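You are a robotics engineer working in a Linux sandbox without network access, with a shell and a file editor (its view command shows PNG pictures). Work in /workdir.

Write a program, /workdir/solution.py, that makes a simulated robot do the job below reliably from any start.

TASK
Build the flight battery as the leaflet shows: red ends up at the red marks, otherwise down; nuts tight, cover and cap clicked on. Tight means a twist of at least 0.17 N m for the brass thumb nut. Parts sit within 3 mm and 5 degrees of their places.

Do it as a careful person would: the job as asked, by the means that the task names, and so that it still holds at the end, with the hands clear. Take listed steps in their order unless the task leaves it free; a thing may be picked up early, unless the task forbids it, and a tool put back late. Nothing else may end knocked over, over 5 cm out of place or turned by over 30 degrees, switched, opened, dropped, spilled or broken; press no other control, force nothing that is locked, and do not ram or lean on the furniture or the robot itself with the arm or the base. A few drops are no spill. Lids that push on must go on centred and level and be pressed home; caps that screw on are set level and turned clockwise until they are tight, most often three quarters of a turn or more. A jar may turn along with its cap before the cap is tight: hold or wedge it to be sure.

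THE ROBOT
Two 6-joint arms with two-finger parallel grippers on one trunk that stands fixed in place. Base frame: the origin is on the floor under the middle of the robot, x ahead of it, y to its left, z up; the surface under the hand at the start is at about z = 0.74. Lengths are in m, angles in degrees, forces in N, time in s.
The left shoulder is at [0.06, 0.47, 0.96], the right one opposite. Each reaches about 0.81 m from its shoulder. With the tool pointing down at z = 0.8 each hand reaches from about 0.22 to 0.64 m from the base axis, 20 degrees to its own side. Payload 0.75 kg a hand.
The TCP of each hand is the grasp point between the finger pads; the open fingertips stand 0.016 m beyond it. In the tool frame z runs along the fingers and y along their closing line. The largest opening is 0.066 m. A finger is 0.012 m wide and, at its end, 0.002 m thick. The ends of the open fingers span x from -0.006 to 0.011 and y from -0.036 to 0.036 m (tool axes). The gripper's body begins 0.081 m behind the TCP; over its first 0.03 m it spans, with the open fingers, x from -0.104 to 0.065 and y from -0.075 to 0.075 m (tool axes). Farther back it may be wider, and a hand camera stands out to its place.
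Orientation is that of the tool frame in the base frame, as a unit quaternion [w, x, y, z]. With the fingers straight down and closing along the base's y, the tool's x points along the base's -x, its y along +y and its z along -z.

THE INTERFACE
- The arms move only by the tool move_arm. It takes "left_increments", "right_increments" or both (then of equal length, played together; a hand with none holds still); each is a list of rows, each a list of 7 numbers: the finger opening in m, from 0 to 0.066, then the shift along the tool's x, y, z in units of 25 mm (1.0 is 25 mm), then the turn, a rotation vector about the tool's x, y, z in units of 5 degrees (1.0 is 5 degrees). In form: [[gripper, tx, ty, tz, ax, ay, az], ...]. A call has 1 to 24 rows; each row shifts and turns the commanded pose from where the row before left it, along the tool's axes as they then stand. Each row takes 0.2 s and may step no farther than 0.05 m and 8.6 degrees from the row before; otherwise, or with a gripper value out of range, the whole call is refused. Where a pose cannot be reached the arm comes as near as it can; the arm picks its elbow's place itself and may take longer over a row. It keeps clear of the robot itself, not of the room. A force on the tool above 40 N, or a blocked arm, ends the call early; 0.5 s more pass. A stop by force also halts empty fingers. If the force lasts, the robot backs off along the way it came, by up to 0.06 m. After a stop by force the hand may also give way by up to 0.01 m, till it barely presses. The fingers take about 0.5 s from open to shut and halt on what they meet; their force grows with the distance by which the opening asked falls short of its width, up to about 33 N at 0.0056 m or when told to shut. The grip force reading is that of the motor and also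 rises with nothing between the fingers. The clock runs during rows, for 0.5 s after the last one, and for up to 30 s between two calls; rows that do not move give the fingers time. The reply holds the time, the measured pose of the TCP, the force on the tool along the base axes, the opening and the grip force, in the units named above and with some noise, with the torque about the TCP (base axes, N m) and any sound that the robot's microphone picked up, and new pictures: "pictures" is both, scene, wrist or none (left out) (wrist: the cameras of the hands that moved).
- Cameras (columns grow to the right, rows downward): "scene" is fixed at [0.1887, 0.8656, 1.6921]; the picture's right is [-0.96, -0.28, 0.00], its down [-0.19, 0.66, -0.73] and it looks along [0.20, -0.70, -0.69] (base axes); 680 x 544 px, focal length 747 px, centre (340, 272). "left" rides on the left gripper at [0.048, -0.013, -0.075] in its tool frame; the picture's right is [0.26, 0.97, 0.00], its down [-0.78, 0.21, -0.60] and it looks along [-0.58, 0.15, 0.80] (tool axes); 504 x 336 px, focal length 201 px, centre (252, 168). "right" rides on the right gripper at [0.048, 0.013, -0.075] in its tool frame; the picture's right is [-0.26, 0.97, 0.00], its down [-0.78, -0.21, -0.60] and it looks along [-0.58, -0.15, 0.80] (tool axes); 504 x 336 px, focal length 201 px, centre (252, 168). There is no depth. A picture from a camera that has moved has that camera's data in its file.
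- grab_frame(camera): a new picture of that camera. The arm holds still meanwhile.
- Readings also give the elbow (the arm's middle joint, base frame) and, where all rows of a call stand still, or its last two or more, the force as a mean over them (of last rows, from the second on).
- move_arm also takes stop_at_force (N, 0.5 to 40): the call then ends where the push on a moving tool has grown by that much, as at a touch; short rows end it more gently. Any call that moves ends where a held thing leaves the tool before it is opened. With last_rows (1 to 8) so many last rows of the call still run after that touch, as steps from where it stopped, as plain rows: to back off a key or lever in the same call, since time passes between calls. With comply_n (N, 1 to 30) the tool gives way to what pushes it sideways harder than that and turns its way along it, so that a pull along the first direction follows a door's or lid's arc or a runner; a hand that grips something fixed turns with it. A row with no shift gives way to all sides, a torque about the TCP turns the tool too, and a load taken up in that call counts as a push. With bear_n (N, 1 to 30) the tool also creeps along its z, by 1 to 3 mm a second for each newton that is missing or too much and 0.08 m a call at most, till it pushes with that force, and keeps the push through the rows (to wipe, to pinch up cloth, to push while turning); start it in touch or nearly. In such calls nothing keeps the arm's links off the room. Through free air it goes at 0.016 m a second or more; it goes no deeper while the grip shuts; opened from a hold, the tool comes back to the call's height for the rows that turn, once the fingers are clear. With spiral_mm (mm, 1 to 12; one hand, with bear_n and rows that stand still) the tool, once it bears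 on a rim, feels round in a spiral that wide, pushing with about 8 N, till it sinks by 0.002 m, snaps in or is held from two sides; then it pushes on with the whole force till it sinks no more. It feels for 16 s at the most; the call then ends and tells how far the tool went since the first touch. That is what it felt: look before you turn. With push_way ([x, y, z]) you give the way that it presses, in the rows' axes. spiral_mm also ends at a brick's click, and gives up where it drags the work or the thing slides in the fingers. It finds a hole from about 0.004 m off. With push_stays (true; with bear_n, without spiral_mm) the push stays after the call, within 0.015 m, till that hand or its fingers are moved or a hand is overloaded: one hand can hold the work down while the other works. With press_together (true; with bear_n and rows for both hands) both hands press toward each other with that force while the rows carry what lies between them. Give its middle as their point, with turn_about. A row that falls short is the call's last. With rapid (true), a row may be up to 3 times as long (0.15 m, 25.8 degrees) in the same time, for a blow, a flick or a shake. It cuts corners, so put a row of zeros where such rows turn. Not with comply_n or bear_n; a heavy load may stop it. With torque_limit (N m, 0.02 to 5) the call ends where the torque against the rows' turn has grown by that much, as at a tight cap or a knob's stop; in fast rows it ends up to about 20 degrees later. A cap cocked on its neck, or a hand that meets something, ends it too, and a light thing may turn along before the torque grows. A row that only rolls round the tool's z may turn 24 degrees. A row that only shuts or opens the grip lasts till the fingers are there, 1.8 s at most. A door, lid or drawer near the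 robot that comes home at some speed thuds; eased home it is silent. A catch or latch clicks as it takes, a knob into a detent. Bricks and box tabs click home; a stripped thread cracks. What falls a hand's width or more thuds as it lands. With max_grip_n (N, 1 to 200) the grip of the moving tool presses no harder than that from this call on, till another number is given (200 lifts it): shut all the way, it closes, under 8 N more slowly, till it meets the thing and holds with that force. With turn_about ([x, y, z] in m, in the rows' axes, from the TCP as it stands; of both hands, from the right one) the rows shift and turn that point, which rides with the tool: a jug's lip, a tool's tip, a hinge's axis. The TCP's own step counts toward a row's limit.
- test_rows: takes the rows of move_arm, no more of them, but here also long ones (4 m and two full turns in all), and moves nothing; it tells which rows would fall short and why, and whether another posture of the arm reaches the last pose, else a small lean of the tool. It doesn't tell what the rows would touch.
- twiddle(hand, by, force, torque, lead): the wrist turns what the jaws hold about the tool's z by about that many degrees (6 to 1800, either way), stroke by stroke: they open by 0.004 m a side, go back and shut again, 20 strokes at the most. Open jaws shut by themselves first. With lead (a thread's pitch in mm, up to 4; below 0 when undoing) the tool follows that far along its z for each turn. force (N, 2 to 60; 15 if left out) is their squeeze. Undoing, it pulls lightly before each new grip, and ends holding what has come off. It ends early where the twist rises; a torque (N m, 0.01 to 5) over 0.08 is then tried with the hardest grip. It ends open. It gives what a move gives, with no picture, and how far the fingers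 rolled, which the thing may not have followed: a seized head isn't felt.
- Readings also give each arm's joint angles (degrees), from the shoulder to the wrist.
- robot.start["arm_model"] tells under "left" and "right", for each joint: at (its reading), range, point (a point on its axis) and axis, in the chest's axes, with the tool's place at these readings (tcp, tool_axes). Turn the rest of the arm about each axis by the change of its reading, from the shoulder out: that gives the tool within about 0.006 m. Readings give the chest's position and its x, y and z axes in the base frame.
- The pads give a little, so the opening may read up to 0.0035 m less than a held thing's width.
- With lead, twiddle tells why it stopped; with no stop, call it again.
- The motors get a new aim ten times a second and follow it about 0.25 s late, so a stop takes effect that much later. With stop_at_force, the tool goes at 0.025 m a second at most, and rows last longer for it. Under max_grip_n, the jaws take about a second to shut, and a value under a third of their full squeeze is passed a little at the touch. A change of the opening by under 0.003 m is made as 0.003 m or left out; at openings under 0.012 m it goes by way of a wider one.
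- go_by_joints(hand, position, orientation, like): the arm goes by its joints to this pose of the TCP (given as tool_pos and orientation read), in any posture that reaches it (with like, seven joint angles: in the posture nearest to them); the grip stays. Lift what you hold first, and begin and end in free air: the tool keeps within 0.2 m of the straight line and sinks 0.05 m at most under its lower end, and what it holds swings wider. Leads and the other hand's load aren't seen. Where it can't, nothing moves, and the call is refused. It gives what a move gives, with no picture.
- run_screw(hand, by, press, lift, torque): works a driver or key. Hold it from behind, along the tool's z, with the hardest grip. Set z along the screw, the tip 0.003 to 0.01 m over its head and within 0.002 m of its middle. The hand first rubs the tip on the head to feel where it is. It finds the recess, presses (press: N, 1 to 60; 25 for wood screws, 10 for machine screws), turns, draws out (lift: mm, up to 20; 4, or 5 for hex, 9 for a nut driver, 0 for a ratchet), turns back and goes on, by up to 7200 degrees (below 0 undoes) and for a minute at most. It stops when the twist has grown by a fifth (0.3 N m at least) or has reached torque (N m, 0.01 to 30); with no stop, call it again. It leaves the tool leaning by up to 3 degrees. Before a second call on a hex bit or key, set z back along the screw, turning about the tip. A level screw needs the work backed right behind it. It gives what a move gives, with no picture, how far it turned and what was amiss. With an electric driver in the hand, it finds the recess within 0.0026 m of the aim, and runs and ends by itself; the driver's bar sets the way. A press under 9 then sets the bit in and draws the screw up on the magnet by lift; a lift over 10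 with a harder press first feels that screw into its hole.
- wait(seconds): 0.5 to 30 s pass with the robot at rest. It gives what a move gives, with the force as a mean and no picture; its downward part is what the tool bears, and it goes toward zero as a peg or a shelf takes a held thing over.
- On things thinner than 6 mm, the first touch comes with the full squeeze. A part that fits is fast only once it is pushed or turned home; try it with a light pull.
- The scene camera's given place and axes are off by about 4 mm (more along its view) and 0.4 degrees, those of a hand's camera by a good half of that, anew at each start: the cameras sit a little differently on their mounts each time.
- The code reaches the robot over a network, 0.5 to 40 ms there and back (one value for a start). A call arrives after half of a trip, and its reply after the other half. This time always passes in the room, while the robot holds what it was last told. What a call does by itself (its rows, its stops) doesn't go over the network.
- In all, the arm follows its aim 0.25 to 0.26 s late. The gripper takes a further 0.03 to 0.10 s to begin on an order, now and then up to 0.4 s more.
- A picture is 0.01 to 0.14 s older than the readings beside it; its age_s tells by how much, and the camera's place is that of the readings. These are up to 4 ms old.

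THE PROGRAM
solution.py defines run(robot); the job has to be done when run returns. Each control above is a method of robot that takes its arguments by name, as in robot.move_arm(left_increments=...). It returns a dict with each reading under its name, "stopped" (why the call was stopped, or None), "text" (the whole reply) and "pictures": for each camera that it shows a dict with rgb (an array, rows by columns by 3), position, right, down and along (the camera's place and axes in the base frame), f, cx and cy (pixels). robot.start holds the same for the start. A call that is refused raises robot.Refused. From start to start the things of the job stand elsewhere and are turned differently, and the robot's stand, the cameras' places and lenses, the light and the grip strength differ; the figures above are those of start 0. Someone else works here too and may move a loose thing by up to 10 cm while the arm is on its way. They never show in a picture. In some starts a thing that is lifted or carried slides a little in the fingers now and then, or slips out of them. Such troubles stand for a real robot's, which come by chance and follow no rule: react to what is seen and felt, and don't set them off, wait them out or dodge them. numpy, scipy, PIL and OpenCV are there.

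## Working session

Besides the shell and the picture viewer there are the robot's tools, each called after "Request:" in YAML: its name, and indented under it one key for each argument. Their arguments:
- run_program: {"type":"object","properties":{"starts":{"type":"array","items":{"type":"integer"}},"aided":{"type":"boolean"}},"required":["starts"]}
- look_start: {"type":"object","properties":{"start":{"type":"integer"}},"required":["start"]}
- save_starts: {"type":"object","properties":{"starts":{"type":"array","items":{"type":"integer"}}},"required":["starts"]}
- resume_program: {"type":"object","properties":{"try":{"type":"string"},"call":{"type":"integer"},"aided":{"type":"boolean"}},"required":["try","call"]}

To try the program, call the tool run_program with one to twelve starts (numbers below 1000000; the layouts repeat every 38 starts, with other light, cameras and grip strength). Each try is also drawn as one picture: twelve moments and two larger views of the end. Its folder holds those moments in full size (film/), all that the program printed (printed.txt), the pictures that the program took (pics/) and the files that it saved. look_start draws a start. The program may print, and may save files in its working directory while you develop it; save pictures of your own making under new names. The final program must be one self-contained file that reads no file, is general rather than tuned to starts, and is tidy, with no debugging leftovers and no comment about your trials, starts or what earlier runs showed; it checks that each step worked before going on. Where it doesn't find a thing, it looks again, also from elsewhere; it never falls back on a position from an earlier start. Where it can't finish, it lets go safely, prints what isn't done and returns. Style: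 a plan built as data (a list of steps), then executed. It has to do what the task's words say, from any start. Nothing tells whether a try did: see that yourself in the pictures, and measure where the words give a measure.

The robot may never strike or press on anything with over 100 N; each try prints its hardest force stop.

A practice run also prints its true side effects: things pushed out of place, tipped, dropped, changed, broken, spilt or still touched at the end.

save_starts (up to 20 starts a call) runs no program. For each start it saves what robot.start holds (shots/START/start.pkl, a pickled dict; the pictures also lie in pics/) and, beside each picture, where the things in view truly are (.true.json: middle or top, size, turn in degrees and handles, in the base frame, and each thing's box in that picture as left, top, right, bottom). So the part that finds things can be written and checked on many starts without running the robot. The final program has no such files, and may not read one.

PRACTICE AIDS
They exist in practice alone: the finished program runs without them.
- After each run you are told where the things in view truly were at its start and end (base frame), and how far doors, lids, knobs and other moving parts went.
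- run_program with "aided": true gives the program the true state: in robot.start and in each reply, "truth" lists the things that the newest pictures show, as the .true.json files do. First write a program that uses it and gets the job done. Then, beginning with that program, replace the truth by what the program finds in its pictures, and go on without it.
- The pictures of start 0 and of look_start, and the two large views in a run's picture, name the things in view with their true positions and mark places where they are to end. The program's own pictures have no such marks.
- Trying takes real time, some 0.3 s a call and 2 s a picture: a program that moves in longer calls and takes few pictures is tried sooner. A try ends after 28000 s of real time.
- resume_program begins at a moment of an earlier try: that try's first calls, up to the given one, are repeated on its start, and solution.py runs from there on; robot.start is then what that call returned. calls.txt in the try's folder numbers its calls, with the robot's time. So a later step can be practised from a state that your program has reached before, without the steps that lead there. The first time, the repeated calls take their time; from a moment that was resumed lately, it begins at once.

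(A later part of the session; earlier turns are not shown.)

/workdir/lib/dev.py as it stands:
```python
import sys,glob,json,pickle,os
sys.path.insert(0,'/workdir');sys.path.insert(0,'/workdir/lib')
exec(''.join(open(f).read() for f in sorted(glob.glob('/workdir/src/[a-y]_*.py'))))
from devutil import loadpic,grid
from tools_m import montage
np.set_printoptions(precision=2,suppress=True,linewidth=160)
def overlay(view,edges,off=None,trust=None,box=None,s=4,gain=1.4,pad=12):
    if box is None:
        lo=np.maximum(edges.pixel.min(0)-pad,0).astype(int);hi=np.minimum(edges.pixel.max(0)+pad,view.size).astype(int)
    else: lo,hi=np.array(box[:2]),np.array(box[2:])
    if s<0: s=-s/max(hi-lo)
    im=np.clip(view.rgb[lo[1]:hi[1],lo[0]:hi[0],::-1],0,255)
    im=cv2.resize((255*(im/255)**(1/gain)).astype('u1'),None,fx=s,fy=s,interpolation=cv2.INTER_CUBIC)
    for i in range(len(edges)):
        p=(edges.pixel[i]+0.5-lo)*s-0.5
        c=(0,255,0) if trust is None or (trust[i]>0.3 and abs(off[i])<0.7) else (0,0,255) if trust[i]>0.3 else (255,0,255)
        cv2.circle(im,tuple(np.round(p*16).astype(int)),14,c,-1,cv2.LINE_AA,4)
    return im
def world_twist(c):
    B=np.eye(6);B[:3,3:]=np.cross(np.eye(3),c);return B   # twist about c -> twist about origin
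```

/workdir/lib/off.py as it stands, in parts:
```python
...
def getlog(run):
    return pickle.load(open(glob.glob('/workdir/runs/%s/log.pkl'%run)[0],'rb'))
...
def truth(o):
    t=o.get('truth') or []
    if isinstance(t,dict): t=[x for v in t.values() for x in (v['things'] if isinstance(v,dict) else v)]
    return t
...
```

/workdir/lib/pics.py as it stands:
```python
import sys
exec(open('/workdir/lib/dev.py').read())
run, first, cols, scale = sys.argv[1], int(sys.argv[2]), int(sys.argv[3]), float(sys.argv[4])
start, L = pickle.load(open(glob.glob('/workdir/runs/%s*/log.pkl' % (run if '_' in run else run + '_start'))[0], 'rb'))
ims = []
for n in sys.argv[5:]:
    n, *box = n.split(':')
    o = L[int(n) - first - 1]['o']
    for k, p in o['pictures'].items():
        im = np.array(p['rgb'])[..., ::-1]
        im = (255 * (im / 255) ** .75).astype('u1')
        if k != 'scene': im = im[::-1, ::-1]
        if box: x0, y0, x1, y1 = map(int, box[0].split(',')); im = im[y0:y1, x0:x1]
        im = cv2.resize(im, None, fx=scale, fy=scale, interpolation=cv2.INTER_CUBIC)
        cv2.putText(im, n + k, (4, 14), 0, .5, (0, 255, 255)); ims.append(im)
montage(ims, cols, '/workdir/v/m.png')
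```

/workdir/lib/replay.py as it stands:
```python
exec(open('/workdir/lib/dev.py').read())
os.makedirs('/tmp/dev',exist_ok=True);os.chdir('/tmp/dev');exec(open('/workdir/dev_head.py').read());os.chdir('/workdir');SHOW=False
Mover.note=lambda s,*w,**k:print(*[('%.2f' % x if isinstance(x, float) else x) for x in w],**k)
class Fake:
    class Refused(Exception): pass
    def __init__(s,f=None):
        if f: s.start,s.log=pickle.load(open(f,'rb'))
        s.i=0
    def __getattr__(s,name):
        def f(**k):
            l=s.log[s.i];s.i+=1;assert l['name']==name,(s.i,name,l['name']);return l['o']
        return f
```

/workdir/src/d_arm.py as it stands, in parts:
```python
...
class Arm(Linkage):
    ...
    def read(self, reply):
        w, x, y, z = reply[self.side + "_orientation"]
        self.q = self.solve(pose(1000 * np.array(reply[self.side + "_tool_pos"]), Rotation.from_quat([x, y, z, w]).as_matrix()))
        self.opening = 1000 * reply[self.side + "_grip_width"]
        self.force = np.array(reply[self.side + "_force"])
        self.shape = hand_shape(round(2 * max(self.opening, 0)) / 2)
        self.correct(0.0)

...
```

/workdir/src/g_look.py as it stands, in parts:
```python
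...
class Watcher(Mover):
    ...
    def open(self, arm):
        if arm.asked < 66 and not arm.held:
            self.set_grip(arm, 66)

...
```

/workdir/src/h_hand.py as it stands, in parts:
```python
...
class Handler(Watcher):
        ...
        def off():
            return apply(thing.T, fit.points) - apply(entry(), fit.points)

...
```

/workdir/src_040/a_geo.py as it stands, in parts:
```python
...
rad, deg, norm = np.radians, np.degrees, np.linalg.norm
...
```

```bash
cd /workdir && cat > t.py <<'E'
exec(open('/workdir/lib/off.py').read())
start,L=getlog('042_start17')
for n in range(524,536):
    o=L[n-1]['o']
    ts=[t for t in truth(o) if 'board' in t['name']]
    print(n,L[n-1]['name'],[(np.round(1000*np.array(t['centre']),1),t.get('tilt'),t.get('yaw')) for t in ts], o.get('heard'))
for n in range(617,646):
    o=L[n-1]['o']
    ts=[t for t in truth(o) if 'nut' in t['name']]
    print(n,L[n-1]['name'],[(np.round(1000*np.array(t['centre']),1),t.get('tilt'),t.get('yaw')) for t in ts], o.get('heard'))
E
python3 t.py; python3 lib/pics.py 042_start17 0 3 1.2 621 622 624 625 632 633 638 642 645
```

```text
524 move_arm [(array([ 558., -254.,  756.]), 0, -98.0)] None
525 move_arm [(array([ 558., -254.,  756.]), 0, -98.0)] None
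526 grab_frame [(array([ 558., -254.,  756.]), 0, -98.0)] None
527 move_arm [(array([ 558., -254.,  756.]), 0, -98.0)] None
528 grab_frame [(array([ 558., -254.,  756.]), 0, -98.0)] None
529 move_arm [(array([ 558., -254.,  756.]), 0, -98.0)] None
530 move_arm [(array([ 486., -285.,  756.]), 0, -93.0)] None
531 move_arm [(array([ 486., -285.,  756.]), 0, -93.0)] None
532 grab_frame [(array([ 486., -285.,  756.]), 0, -93.0)] None
533 move_arm [(array([ 486., -285.,  756.]), 0, -93.0)] None
534 move_arm [(array([ 486., -285.,  756.]), 0, -93.0)] None
535 move_arm [(array([ 486., -285.,  756.]), 0, -93.0)] None
617 move_arm [(array([574.,  33., 853.]), 0, -30.0), (array([ 563., -412.,  747.]), 1, -93.0)] None
618 move_arm [(array([574.,  33., 853.]), 0, -30.0), (array([ 563., -412.,  772.]), 1, -93.0)] None
619 go_by_joints [(array([574.,  33., 853.]), 0, -30.0), (array([ 562., -413.,  772.]), 1, -93.0)] None
620 move_arm [(array([574.,  33., 853.]), 0, -30.0), (array([574., -92., 881.]), 1, -164.0)] None
621 grab_frame [(array([574.,  33., 853.]), 0, -30.0), (array([574., -92., 881.]), 1, -164.0)] None
622 grab_frame [(array([574.,  33., 853.]), 0, -30.0), (array([574., -92., 881.]), 1, -164.0)] None
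623 move_arm [(array([574.,  33., 853.]), 0, -30.0), (array([573., -94., 868.]), 1, -164.0)] None
624 grab_frame [(array([574.,  33., 853.]), 0, -30.0), (array([573., -94., 868.]), 1, -164.0)] None
625 grab_frame [(array([574.,  33., 853.]), 0, -30.0), (array([573., -94., 868.]), 1, -164.0)] None
626 move_arm [(array([574.,  33., 853.]), 0, -30.0), (array([573., -94., 866.]), 1, -164.0)] None
627 move_arm [(array([574.,  33., 853.]), 0, -30.0), (array([574., -92., 868.]), 1, -164.0)] None
628 move_arm [(array([574.,  33., 853.]), 0, -30.0), (array([573., -92., 858.]), 1, -164.0)] None
629 move_arm [(array([574.,  33., 853.]), 0, -30.0), (array([573., -91., 858.]), 1, -164.0)] None
630 move_arm [(array([574.,  33., 853.]), 0, -30.0), (array([567., -85., 852.]), 90, -145.0)] None
631 move_arm [(array([574.,  33., 853.]), 0, -30.0), (array([567., -85., 852.]), 90, -143.0)] None
632 grab_frame [(array([574.,  33., 853.]), 0, -30.0), (array([567., -85., 852.]), 90, -143.0)] None
633 grab_frame [(array([574.,  33., 853.]), 0, -30.0), (array([567., -85., 852.]), 90, -143.0)] None
634 move_arm [(array([574.,  33., 853.]), 0, -30.0), (array([567., -85., 852.]), 90, -143.0)] None
635 move_arm [(array([574.,  33., 853.]), 0, -30.0), (array([567., -85., 852.]), 90, -143.0)] None
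636 grab_frame [(array([574.,  33., 853.]), 0, -30.0), (array([567., -85., 852.]), 90, -143.0)] None
637 grab_frame [(array([574.,  33., 853.]), 0, -30.0), (array([567., -85., 852.]), 90, -143.0)] None
638 grab_frame [(array([574.,  33., 853.]), 0, -30.0), (array([567., -85., 852.]), 90, -143.0)] None
639 move_arm [(array([574.,  33., 853.]), 0, -30.0), (array([567., -85., 852.]), 90, -143.0)] None
640 grab_frame [(array([574.,  33., 853.]), 0, -30.0), (array([567., -85., 852.]), 90, -143.0)] None
641 grab_frame [(array([574.,  33., 853.]), 0, -30.0), (array([567., -85., 852.]), 90, -143.0)] None
642 grab_frame [(array([574.,  33., 853.]), 0, -30.0), (array([567., -85., 852.]), 90, -143.0)] None
643 move_arm [(array([574.,  33., 853.]), 0, -30.0), (array([567., -85., 852.]), 90, -143.0)] None
644 move_arm [(array([574.,  33., 853.]), 0, -30.0), (array([567., -85., 852.]), 90, -143.0)] None
645 grab_frame [(array([574.,  33., 853.]), 0, -30.0), (array([567., -85., 852.]), 90, -143.0)] None
```

View /workdir/v/m.png

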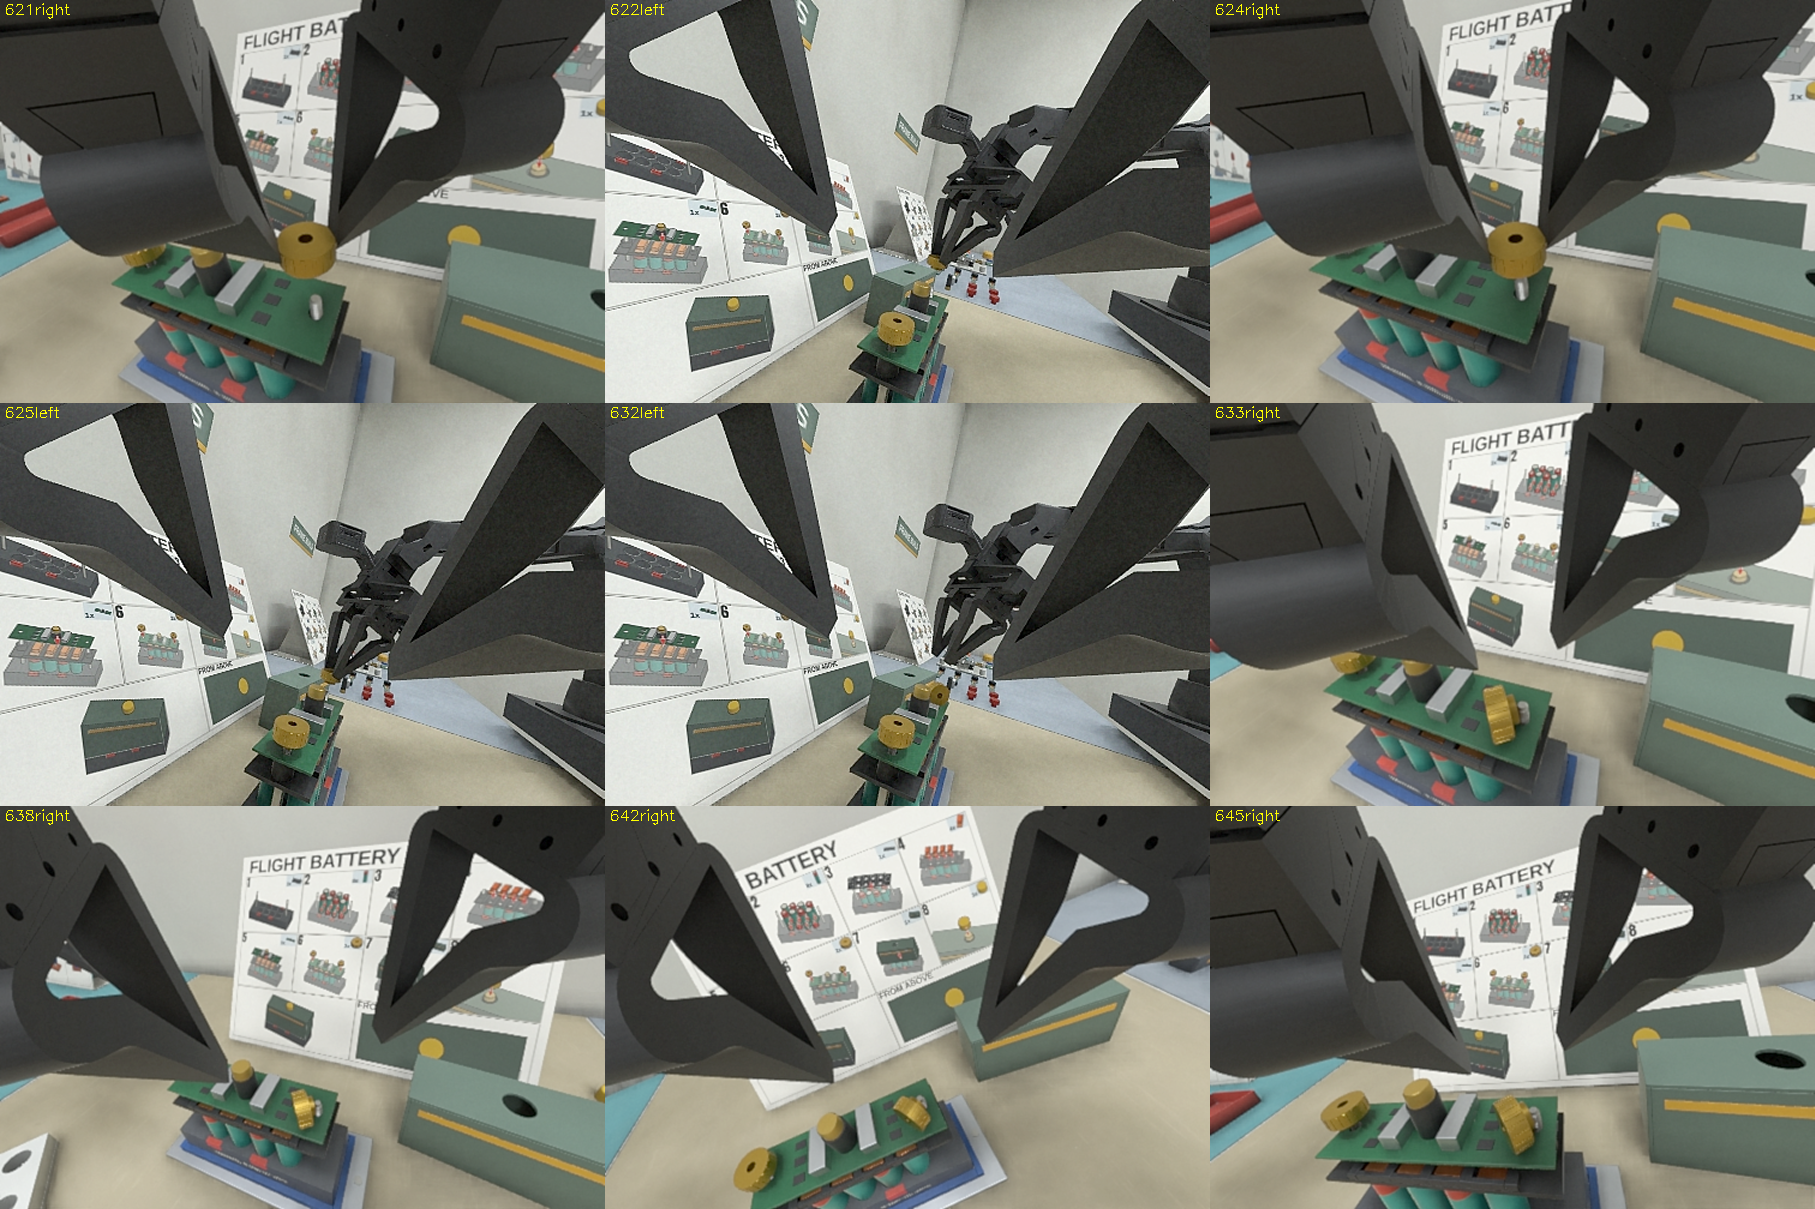

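```bash
cd /workdir && cat slides.py; python3 slides.py 042 2>&1 | tail -30; cat > stat_lower.py <<'E'
import glob,re,sys,collections
import numpy as np
S=collections.defaultdict(list)
for f in sorted(sum([glob.glob('runs/%s_*/notes.txt'%r) for r in sys.argv[1:]],[])):
    kind=None; feels=[]; low=None; ins=0
    for l in open(f):
        w=l.split()
        if len(w)<2: continue
        if w[1]=='choose': kind=w[2].strip(','); feels=[]; low=None; ins=0; dep=None
        if w[1]=='feel': feels.append(float(re.findall(r'-?\d+\.?\d*(?:e-?\d+)?',l)[3]))
        if w[1]=='depths': ins+=1; dep=float(re.findall(r'-?\d+\.?\d*(?:e-?\d+)?',l)[4])
        if w[1]=='lower': low=float(re.findall(r'-?\d+\.?\d*(?:e-?\d+)?',l)[3])
        if w[1:3]==['STATE','lowered']: S[kind].append((f.split('/')[1],w[0],feels,dep,low,ins))
for k,v in S.items():
    print(k,len(v),'inserts',collections.Counter(x[5] for x in v),'feels',sorted(collections.Counter(len(x[2]) for x in v).items()))
    print('  last depth',np.percentile([x[3] for x in v],[0,10,50,90,100]))
    lows=[x[4] for x in v if x[4] is not None]
    print('  lower n',len(lows),np.percentile(lows,[0,10,50,90,100]) if lows else '')
    print('  failed feels',np.round(np.sort([d for x in v for d in x[2][:-1]]),1)[:60])
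    print('  high',[(x[0],x[1],x[4]) for x in v if x[4] is not None and x[4]>1.2])
E
python3 stat_lower.py 040 041 042
```

```text
import re,glob,sys
import numpy as np
for f in sorted(glob.glob('runs/%s_*/notes.txt'%sys.argv[1])):
    for l in open(f):
        m=re.search(r'(\d+) (cell, red \w+|\w+) ([\d.]+) \[(\w+), (\w+)\] \S+ \S+ \[(.*?)\] \[(.*?)\]',l)
        if m:
            a,b=np.array(m[6].split(),float),np.array(m[7].split(),float)
            if np.linalg.norm(a)>2.6 or np.linalg.norm(b)>4: print(f.split('/')[1],m[0])
042_start14 297 cell, red up 1.00 [True, True] 0.87 0.88 [-4.51  1.21  4.24] [-0.99 -5.34  0.49]
042_start15 80 cell, red up 1.00 [True, True] 0.77 0.99 [-1.73 -0.18  1.96] [ 0.06 -2.75 -0.11]
042_start15 115 cell, red down 1.00 [True, True] 0.82 0.85 [-2.06  0.41  1.9 ] [-0.14 -2.47  0.25]
042_start15 275 cell, red down 1.00 [True, True] 0.90 0.87 [-3.63  0.06  2.81] [ 0.28 -3.41  0.2 ]
042_start16 852 cover 1.00 [True, None] 0.67 None [ 0.7  7.3 -0.6] [-5.33  0.16  0.01]
042_start17 162 cell, red up 1.00 [True, True] 0.84 1.00 [-2.63  0.55  2.7 ] [-0.53 -3.37  0.24]
042_start17 172 cell, red up 1.00 [True, True] 0.84 0.97 [-3.31 -0.07  3.28] [ 0.04 -3.87 -0.04]
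042_start17 202 cell, red up 1.00 [True, True] 0.91 0.98 [ 3.84  0.63 -0.45] [-0.29  2.17  0.29]
042_start17 213 cell, red up 1.00 [True, True] 0.94 0.90 [-3.39  1.21  3.44] [-1.35 -5.16  0.47]
042_start17 222 cell, red up 1.00 [True, True] 0.94 0.85 [-7.29  0.09  7.71] [-0.19 -9.29 -0.01]
042_start17 433 link 1.00 [True, True] 0.82 0.74 [ 0.52 -0.09 -0.19] [1.8  0.59 4.49]
042_start18 188 cell, red up 1.00 [True, True] 0.82 0.98 [-1.64  2.    1.7 ] [-1.46 -2.08  1.14]
042_start18 501 nut 1.00 [True, True] 0.87 0.92 [-0.65  0.19  0.4 ] [-0.38 -4.47  0.18]
042_start18 530 nut 1.00 [True, None] 0.93 None [-0.79  0.07  0.27] [-0.56 -4.48  0.  ]
042_start19 339 frame 1.00 [True, True] 0.67 0.86 [-1.8  -1.65 -1.82] [ 1.33 -2.37  0.89]
042_start19 541 cover 1.00 [True, True] 0.78 0.86 [ 0.08  4.28 -0.12] [-3.28  0.    0.34]
042_start4 120 cell, red down 1.00 [True, True] 0.80 0.98 [-4.11  0.05  3.93] [ 0.   -5.32  0.11]
042_start4 147 cell, red up 1.00 [True, True] 0.80 0.94 [-2.67 -0.34  4.42] [ 0.01 -3.72 -0.2 ]
042_start4 172 cell, red up 1.00 [True, True] 0.84 1.00 [2.72 0.95 1.32] [-0.7   0.61  0.72]
042_start4 263 cell, red up 1.00 [True, True] 0.88 1.00 [-4.1   0.79  4.46] [-0.5  -4.92  0.42]
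042_start5 151 cell, red up 1.00 [True, True] 0.80 0.93 [-1.52  0.06  2.8 ] [-0.24 -1.99  0.12]
042_start5 322 frame 1.00 [True, True] 0.77 0.92 [ 2.33 -1.95  0.21] [1.24 1.6  1.67]
042_start5 380 link 1.00 [True, True] 0.72 0.66 [ 0.19 -0.13 -0.22] [2.4  0.93 7.45]
042_start5 527 nut 1.00 [True, True] 0.89 0.84 [ 1.76 -0.09  3.2 ] [ 0.12  3.48 -0.15]
042_start7 188 cell, red up 1.00 [True, True] 0.95 0.86 [-6.11  2.    6.75] [-1.96 -8.55  0.8 ]
042_start8 91 cell, red down 1.00 [True, True] 0.84 0.85 [-4.02 -0.15  4.03] [ 0.43 -4.68  0.07]
042_start8 100 cell, red down 1.00 [True, True] 0.88 0.77 [-2.23  2.55  1.51] [-1.92 -2.71  1.13]
042_start8 136 cell, red down 1.00 [True, True] 0.85 0.94 [-2.72 -0.27  2.17] [ 0.23 -3.22 -0.12]
042_start8 398 link 2.50 [True, False] 0.67 0.16 [-3.93  0.48  9.09] [-0.2   7.87 -0.48]
042_start8 872 cover 1.00 [True, None] 0.89 None [-0.21  3.93 -0.3 ] [-3.09 -0.19 -0.06]Traceback (most recent call last):
  File "/workdir/stat_lower.py", line 11, in <module>
    if w[1]=='depths': ins+=1; dep=float(re.findall(r'-?\d+\.?\d*(?:e-?\d+)?',l)[4])
                                         ~~~~~~~~~~~~~~~~~~~~~~~~~~~~~~~~~~~~~~~^^^
IndexError: list index out of range
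```

```bash
cd /workdir && grep -h depths runs/040_start3/notes.txt | head -3; python3 stat_lower.py 042
```

```text
234 depths -9.51
272 depths -10.13
302 depths -8.91
cell 96 inserts Counter({1: 81, 2: 12, 3: 3}) feels [(1, 39), (2, 33), (3, 8), (4, 1), (5, 7), (6, 4), (8, 1), (9, 1), (10, 2)]
  last depth [-9.25  -7.29  -4.865 -2.89  -2.5  ]
  lower n 88 [-3.07  -2.206 -0.71   0.864  2.52 ]
  failed feels [-2.5 -2.3 -2.3 -2.1 -1.9 -1.8 -1.6 -1.2 -1.1 -1.1 -1.  -0.9 -0.9 -0.9
 -0.9 -0.9 -0.8 -0.8 -0.8 -0.8 -0.7 -0.6 -0.6 -0.6 -0.6 -0.6 -0.6 -0.5
 -0.5 -0.4 -0.4 -0.4 -0.4 -0.4 -0.3 -0.3 -0.3 -0.3 -0.3 -0.3 -0.3 -0.3
 -0.2 -0.2 -0.2 -0.2 -0.1 -0.1 -0.1 -0.1 -0.1 -0.1 -0.1 -0.1 -0.1 -0.1
 -0.  -0.  -0.   0. ]
  high [('042_start15', '154', 2.3), ('042_start15', '210', 1.71), ('042_start16', '280', 2.4), ('042_start18', '155', 2.52), ('042_start5', '223', 1.54), ('042_start8', '171', 1.25)]
frame 12 inserts Counter({1: 11, 2: 1}) feels [(2, 5), (3, 5), (5, 1), (6, 1)]
  last depth [-13.94  -12.117 -10.56   -9.24   -9.2  ]
  lower n 12 [-3.38  -2.962 -1.725 -0.851  0.66 ]
  failed feels [-9.9 -9.5 -8.9 -8.8 -8.6 -8.3 -8.  -7.3 -7.2 -7.1 -6.7 -5.4 -5.1 -4.9
 -4.8 -4.1 -3.9 -3.8 -3.7 -3.2 -2.1 -2.1 -1.8 -1.2]
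  high []
link 44 inserts Counter({1: 44}) feels [(1, 23), (2, 15), (3, 4), (4, 2)]
  last depth [-5.27  -5.06  -4.77  -3.982 -3.06 ]
  lower n 6 [-0.36  -0.275  0.45   0.55   0.57 ]
  failed feels [-2.8 -2.1 -1.8 -1.1 -0.8 -0.7 -0.6 -0.6 -0.5 -0.5 -0.4 -0.4 -0.3 -0.3
 -0.3 -0.3 -0.2 -0.2 -0.2 -0.1 -0.1 -0.  -0.  -0.  -0.  -0.   0.1  0.1
  0.4]
  high []
board 11 inserts Counter({1: 11}) feels [(2, 10), (3, 1)]
  last depth [-11.66 -10.67  -8.96  -7.58  -6.63]
  lower n 11 [-1.15 -1.07 -0.73 -0.3   0.46]
  failed feels [-8.9 -8.6 -8.5 -8.2 -7.4 -6.9 -6.7 -6.3 -6.  -4.9 -3.7 -2.9]
  high []
nut 22 inserts Counter({1: 22}) feels [(1, 14), (2, 7), (3, 1)]
  last depth [-7.24  -7.022 -4.815 -2.26  -2.06 ]
  lower n 12 [-1.72  -0.561 -0.125  1.082  3.67 ]
  failed feels [-1.7 -1.6 -1.5 -1.5 -1.5 -1.3 -1.2 -0.8 -0.5]
  high [('042_start17', '629', 3.67)]
cover 10 inserts Counter({1: 9, 2: 1}) feels [(1, 6), (2, 4)]
  last depth [-13.13  -12.77  -10.495  -7.463  -7.13 ]
  lower n 10 [-0.87  -0.771  0.005  0.34   0.79 ]
  failed feels [-11.8  -4.3  -3.1  -2.8]
  high []
cap 10 inserts Counter({1: 10}) feels [(1, 5), (2, 5)]
  last depth [-5.12  -5.012 -3.65  -3.08  -2.72 ]
  lower n 8 [-1.78  -1.71  -1.505  0.12   0.75 ]
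  failed feels [-1.  -0.4 -0.1 -0.   0.2]
  high []
```

```bash
cd /workdir && grep -n -B14 -A12 "TROUBLE" runs/042_start4/notes.txt | cut -c1-220 | head -60; grep -n -B12 -A14 "^398 " runs/042_start8/notes.txt | cut -c1-220 | head -50
```

```text
305-353 choose link 0.54
306-353 hold 0.54 [ 0.    0.   12.72] 35.00
307-357 seen 0.99 [ 387.26 -121.95  739.93]
308-359 settle 0 -11.00 359 [ 4.34  2.86  0.    0.85 -1.05 -0.37]
309-360 settle 1 -12.54 360 [ 0.62 -0.23  0.    0.1  -0.1  -0.02]
310-361 dipped [ 0.48  0.55 -6.25]
311-362 settle 0 -0.90 362 [-0.04 -0.36 -0.9   0.28  0.26 -0.33]
312-363 at grip True 0.96 [-0.19  0.25  0.78 -0.01 -0.    0.01]
313-364 shut 23.40 [ 1.24  0.88  1.65  0.01 -0.01  0.  ]
314-365 STATE lifted
315-368 post [568.35  64.56 900.71] [543.18 146.56 903.64] 0.94 0.73
316-370 watch right frame True 0.92; 370 watch left frame True 0.80; 370 link 1.00 [False, False] 0.38 0.36 [0. 0. 0.] [0. 0. 0.]
317-370 link 2.50 [False, False] 0.48 0.34 [0. 0. 0.] [0. 0. 0.]
318-370 link 5 [False, False] 0.43 0.30 [0. 0. 0.] [0. 0. 0.]
319:370 TROUBLE copper link 2 the link is not seen in the hand
320-373 lower [-1.27  0.82 11.21] [0.06 0.24 0.3 ]
321-374 lower [-1.83  0.69  1.8 ] [0.12 0.11 0.45]
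322-375 lower [-1.16  0.82  0.91] [0.17 0.23 0.06]
323-377 choose link 0.54
324-377 hold 0.54 [ 0.    0.   12.72] 35.00
325-380 seen 0.98 [459.62   2.54 740.01]
326-382 settle 0 -10.05 382 [ 3.85  2.57  0.    0.77 -0.69  0.24]
327-383 settle 1 -13.97 383 [0.19 0.96 0.   0.16 0.19 0.44]
328-384 dipped [-0.58 -0.5  -7.32]
329-385 settle 0 1.17 385 [0.16 0.54 1.17 0.17 0.15 0.15]
330-386 at grip True 0.98 [-0.46 -0.64 -1.04 -0.   -0.   -0.  ]
331-387 shut 23.40 [-0.93  0.02 -1.26 -0.01  0.    0.01]
335-384 STATE copper link 2
336-384 choose link 0.01
337-384 fetch link right 1.19
338-384 to [ 460. -180.  740.] 12.02
339-387 seen 0.98 [ 451.75 -178.94  739.93]
340-389 settle 0 -11.31 389 [ 1.4   2.09  0.    0.63 -0.74 -0.1 ]
341-390 settle 1 -10.08 390 [-0.05  0.26  0.    0.06 -0.43  0.18]
342-391 dipped [ -2.87  -1.96 -11.05]
343-392 settle 0 0.21 392 [-1.94 -0.88  0.21 -0.18  0.3   0.15]
344-393 settle 1 0.03 393 [ 0.41 -0.21  0.03  0.24 -0.03 -0.41]
345-394 at grip True 0.88 [-0.79  0.17  0.09 -0.    0.    0.01]
346-395 shut 23.80 [-1.46  0.88  0.24 -0.    0.    0.  ]
347:398 link 1.00 [False, False] 0.53 0.54 [0. 0. 0.] [0. 0. 0.]
348:398 link 2.50 [True, False] 0.67 0.16 [-3.93  0.48  9.09] [-0.2   7.87 -0.48]
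349-400 lower [ 1.45 -0.63  0.53] [-0.13 -0.2   0.12]
350-402 hold 0.63 [ 0.    0.   12.46] 30.00
351-406 seen 0.98 [ 460.47 -186.63  739.9 ]
352-408 settle 0 -11.13 408 [ 2.48  1.07  0.    0.6  -0.81 -0.25]
353-409 settle 1 -10.98 409 [-0.34  0.79  0.    0.39 -0.1   0.14]
354-410 dipped [-2.11 -2.98 -9.33]
355-411 settle 0 0.04 411 [-0.65  0.77  0.04  0.1   0.22 -0.13]
356-412 at grip True 0.90 [ 0.44 -0.82 -0.17 -0.   -0.    0.  ]
357-413 shut 23.80 [ 1.53 -0.48 -0.07  0.   -0.01 -0.  ]
358-414 STATE lifted
359-416 post [550.23  61.83 893.26] [525.68 148.64 896.63] 0.95 0.92
360-418 watch right frame True 0.85; 418 watch left frame True 0.77; 418 link 1.00 [True, True] 0.69 0.82 [-0.3  -0.23 -0.35] [-0.39  0.36 -1.53]
361-421 watch right frame True 0.76; 421 watch left frame True 0.76; 421 link 0.00 [True, True] 0.75 0.86 [0.02 0.09 0.05] [-0.11 -0.11  0.76]
362-421 settle 0 -4.73 421 [-0.28  0.57  0.   -0.37 -0.2   0.48]
```

```bash
cd /workdir && cat > t.py <<'E'
exec(open('/workdir/lib/off.py').read())
for run,a,b in (('042_start4',362,378),('042_start8',393,403)):
    start,L=getlog(run)
    for n in range(a,b):
        o=L[n-1]['o']; 
        if 'right_tool_pos' in o: p=1000*np.array(o['right_tool_pos'])
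        ts=sorted([t for t in truth(o) if 'copper' in t['name']],key=lambda t:norm(1000*np.array(t['centre'])-p))[:1]
        print(n,L[n-1]['name'],p,o.get('right_grip_width'),[(np.round(1000*np.array(t['centre'])-p,1),t.get('tilt'),t.get('yaw')) for t in ts], o.get('heard'))
E
python3 t.py; python3 lib/pics.py 042_start4 0 3 2 363:130,80,380,290 369:130,80,380,290 370:130,80,380,290; cp v/m.png v/m1.png;  python3 lib/pics.py 042_start8 0 3 2 394:130,80,380,290 397:130,80,380,290 398:130,80,380,290; python3 -c "
import cv2,numpy as np
cv2.imwrite('v/m.png',np.vstack([cv2.imread('v/m1.png'),cv2.imread('v/m.png')]))"
```

```text
362 move_arm [ 388.1 -125.8  767.7] 0.0367 [(array([ -4.1,   4.8, -21.7]), 0, -61.0)] None
363 grab_frame [ 388.1 -125.8  767.7] None [(array([ -4.1,   4.8, -21.7]), 0, -61.0)] None
364 move_arm [ 389.6 -125.2  768.6] 0.0234 [(array([ -4.6,   5.2, -21.6]), 0, -61.0)] None
365 move_arm [ 391.6 -125.4  795.2] 0.0234 [(array([ -4.6,   5.4, -21.2]), 0, -61.0)] None
366 go_by_joints [ 391.6 -125.4  795.3] 0.0234 [(array([ -4.6,   5.4, -21.3]), 0, -61.0)] None
367 move_arm [482.9 -70.  912.9] 0.0234 [(array([ -2.9,   5. , -21.9]), 1, -73.0)] None
368 move_arm [576.5 -23.9 877.7] 0.021 [(array([ -0.5,   7.9, -21.7]), 7, -116.0)] None
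369 grab_frame [576.5 -23.9 877.7] None [(array([ -0.5,   7.9, -21.7]), 7, -116.0)] None
370 grab_frame [576.5 -23.9 877.7] None [(array([ -0.5,   7.9, -21.7]), 7, -116.0)] None
371 move_arm [572.8 -26.5 905.9] 0.021 [(array([ -0.8,   7.5, -21.9]), 8, -116.0)] None
372 move_arm [458.3  -3.1 787.1] 0.021 [(array([ -2.3,   9.1, -21.1]), 7, -116.0)] None
373 move_arm [457.6  -3.7 778.7] 0.021 [(array([ -2.6,   8.7, -20.7]), 7, -116.0)] None
374 move_arm [457.1  -3.9 769.3] 0.021 [(array([ -2.1,   8.9, -21.3]), 7, -116.0)] None
375 move_arm [457.8  -3.8 768.4] 0.021 [(array([ -1.8,   9.8, -21.4]), 7, -116.0)] None
376 move_arm [459.5  -4.6 765.7] 0.0339 [(array([ -3.5,   9.6, -19.7]), 0, -116.0)] None
377 move_arm [460.5  -5.  796.5] 0.0339 [(array([ -4.5,  10. , -50.5]), 0, -116.0)] None
393 move_arm [ 460.1 -176.9  766.7] 0.0367 [(array([ -2.1,  -1.1, -20.7]), 0, -113.0)] None
394 grab_frame [ 460.1 -176.9  766.7] None [(array([ -2.1,  -1.1, -20.7]), 0, -113.0)] None
395 move_arm [ 459.5 -176.2  766.9] 0.0238 [(array([ -1.5,  -0.8, -19.9]), 0, -114.0)] None
396 move_arm [ 458.1 -177.1  772.6] 0.0238 [(array([ -1.1,  -0.9, -20.6]), 0, -113.0)] None
397 grab_frame [ 458.1 -177.1  772.6] None [(array([ -1.1,  -0.9, -20.6]), 0, -113.0)] None
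398 grab_frame [ 458.1 -177.1  772.6] None [(array([ -1.1,  -0.9, -20.6]), 0, -113.0)] None
399 move_arm [ 471.5 -189.7  785.7] 0.0238 [(array([ -3.5,   2.7, -22.7]), 8, -78.0)] None
400 move_arm [ 470.7 -190.   777.3] 0.0238 [(array([ -3.7,   3. , -22.3]), 8, -79.0)] None
401 move_arm [ 470.5 -188.8  777.4] 0.0338 [(array([ -3.5,   2.8, -31.4]), 0, -80.0)] None
402 move_arm [ 468.6 -188.1  808.3] 0.0338 [(array([ -1.6,   2.1, -62.3]), 0, -80.0)] None
```

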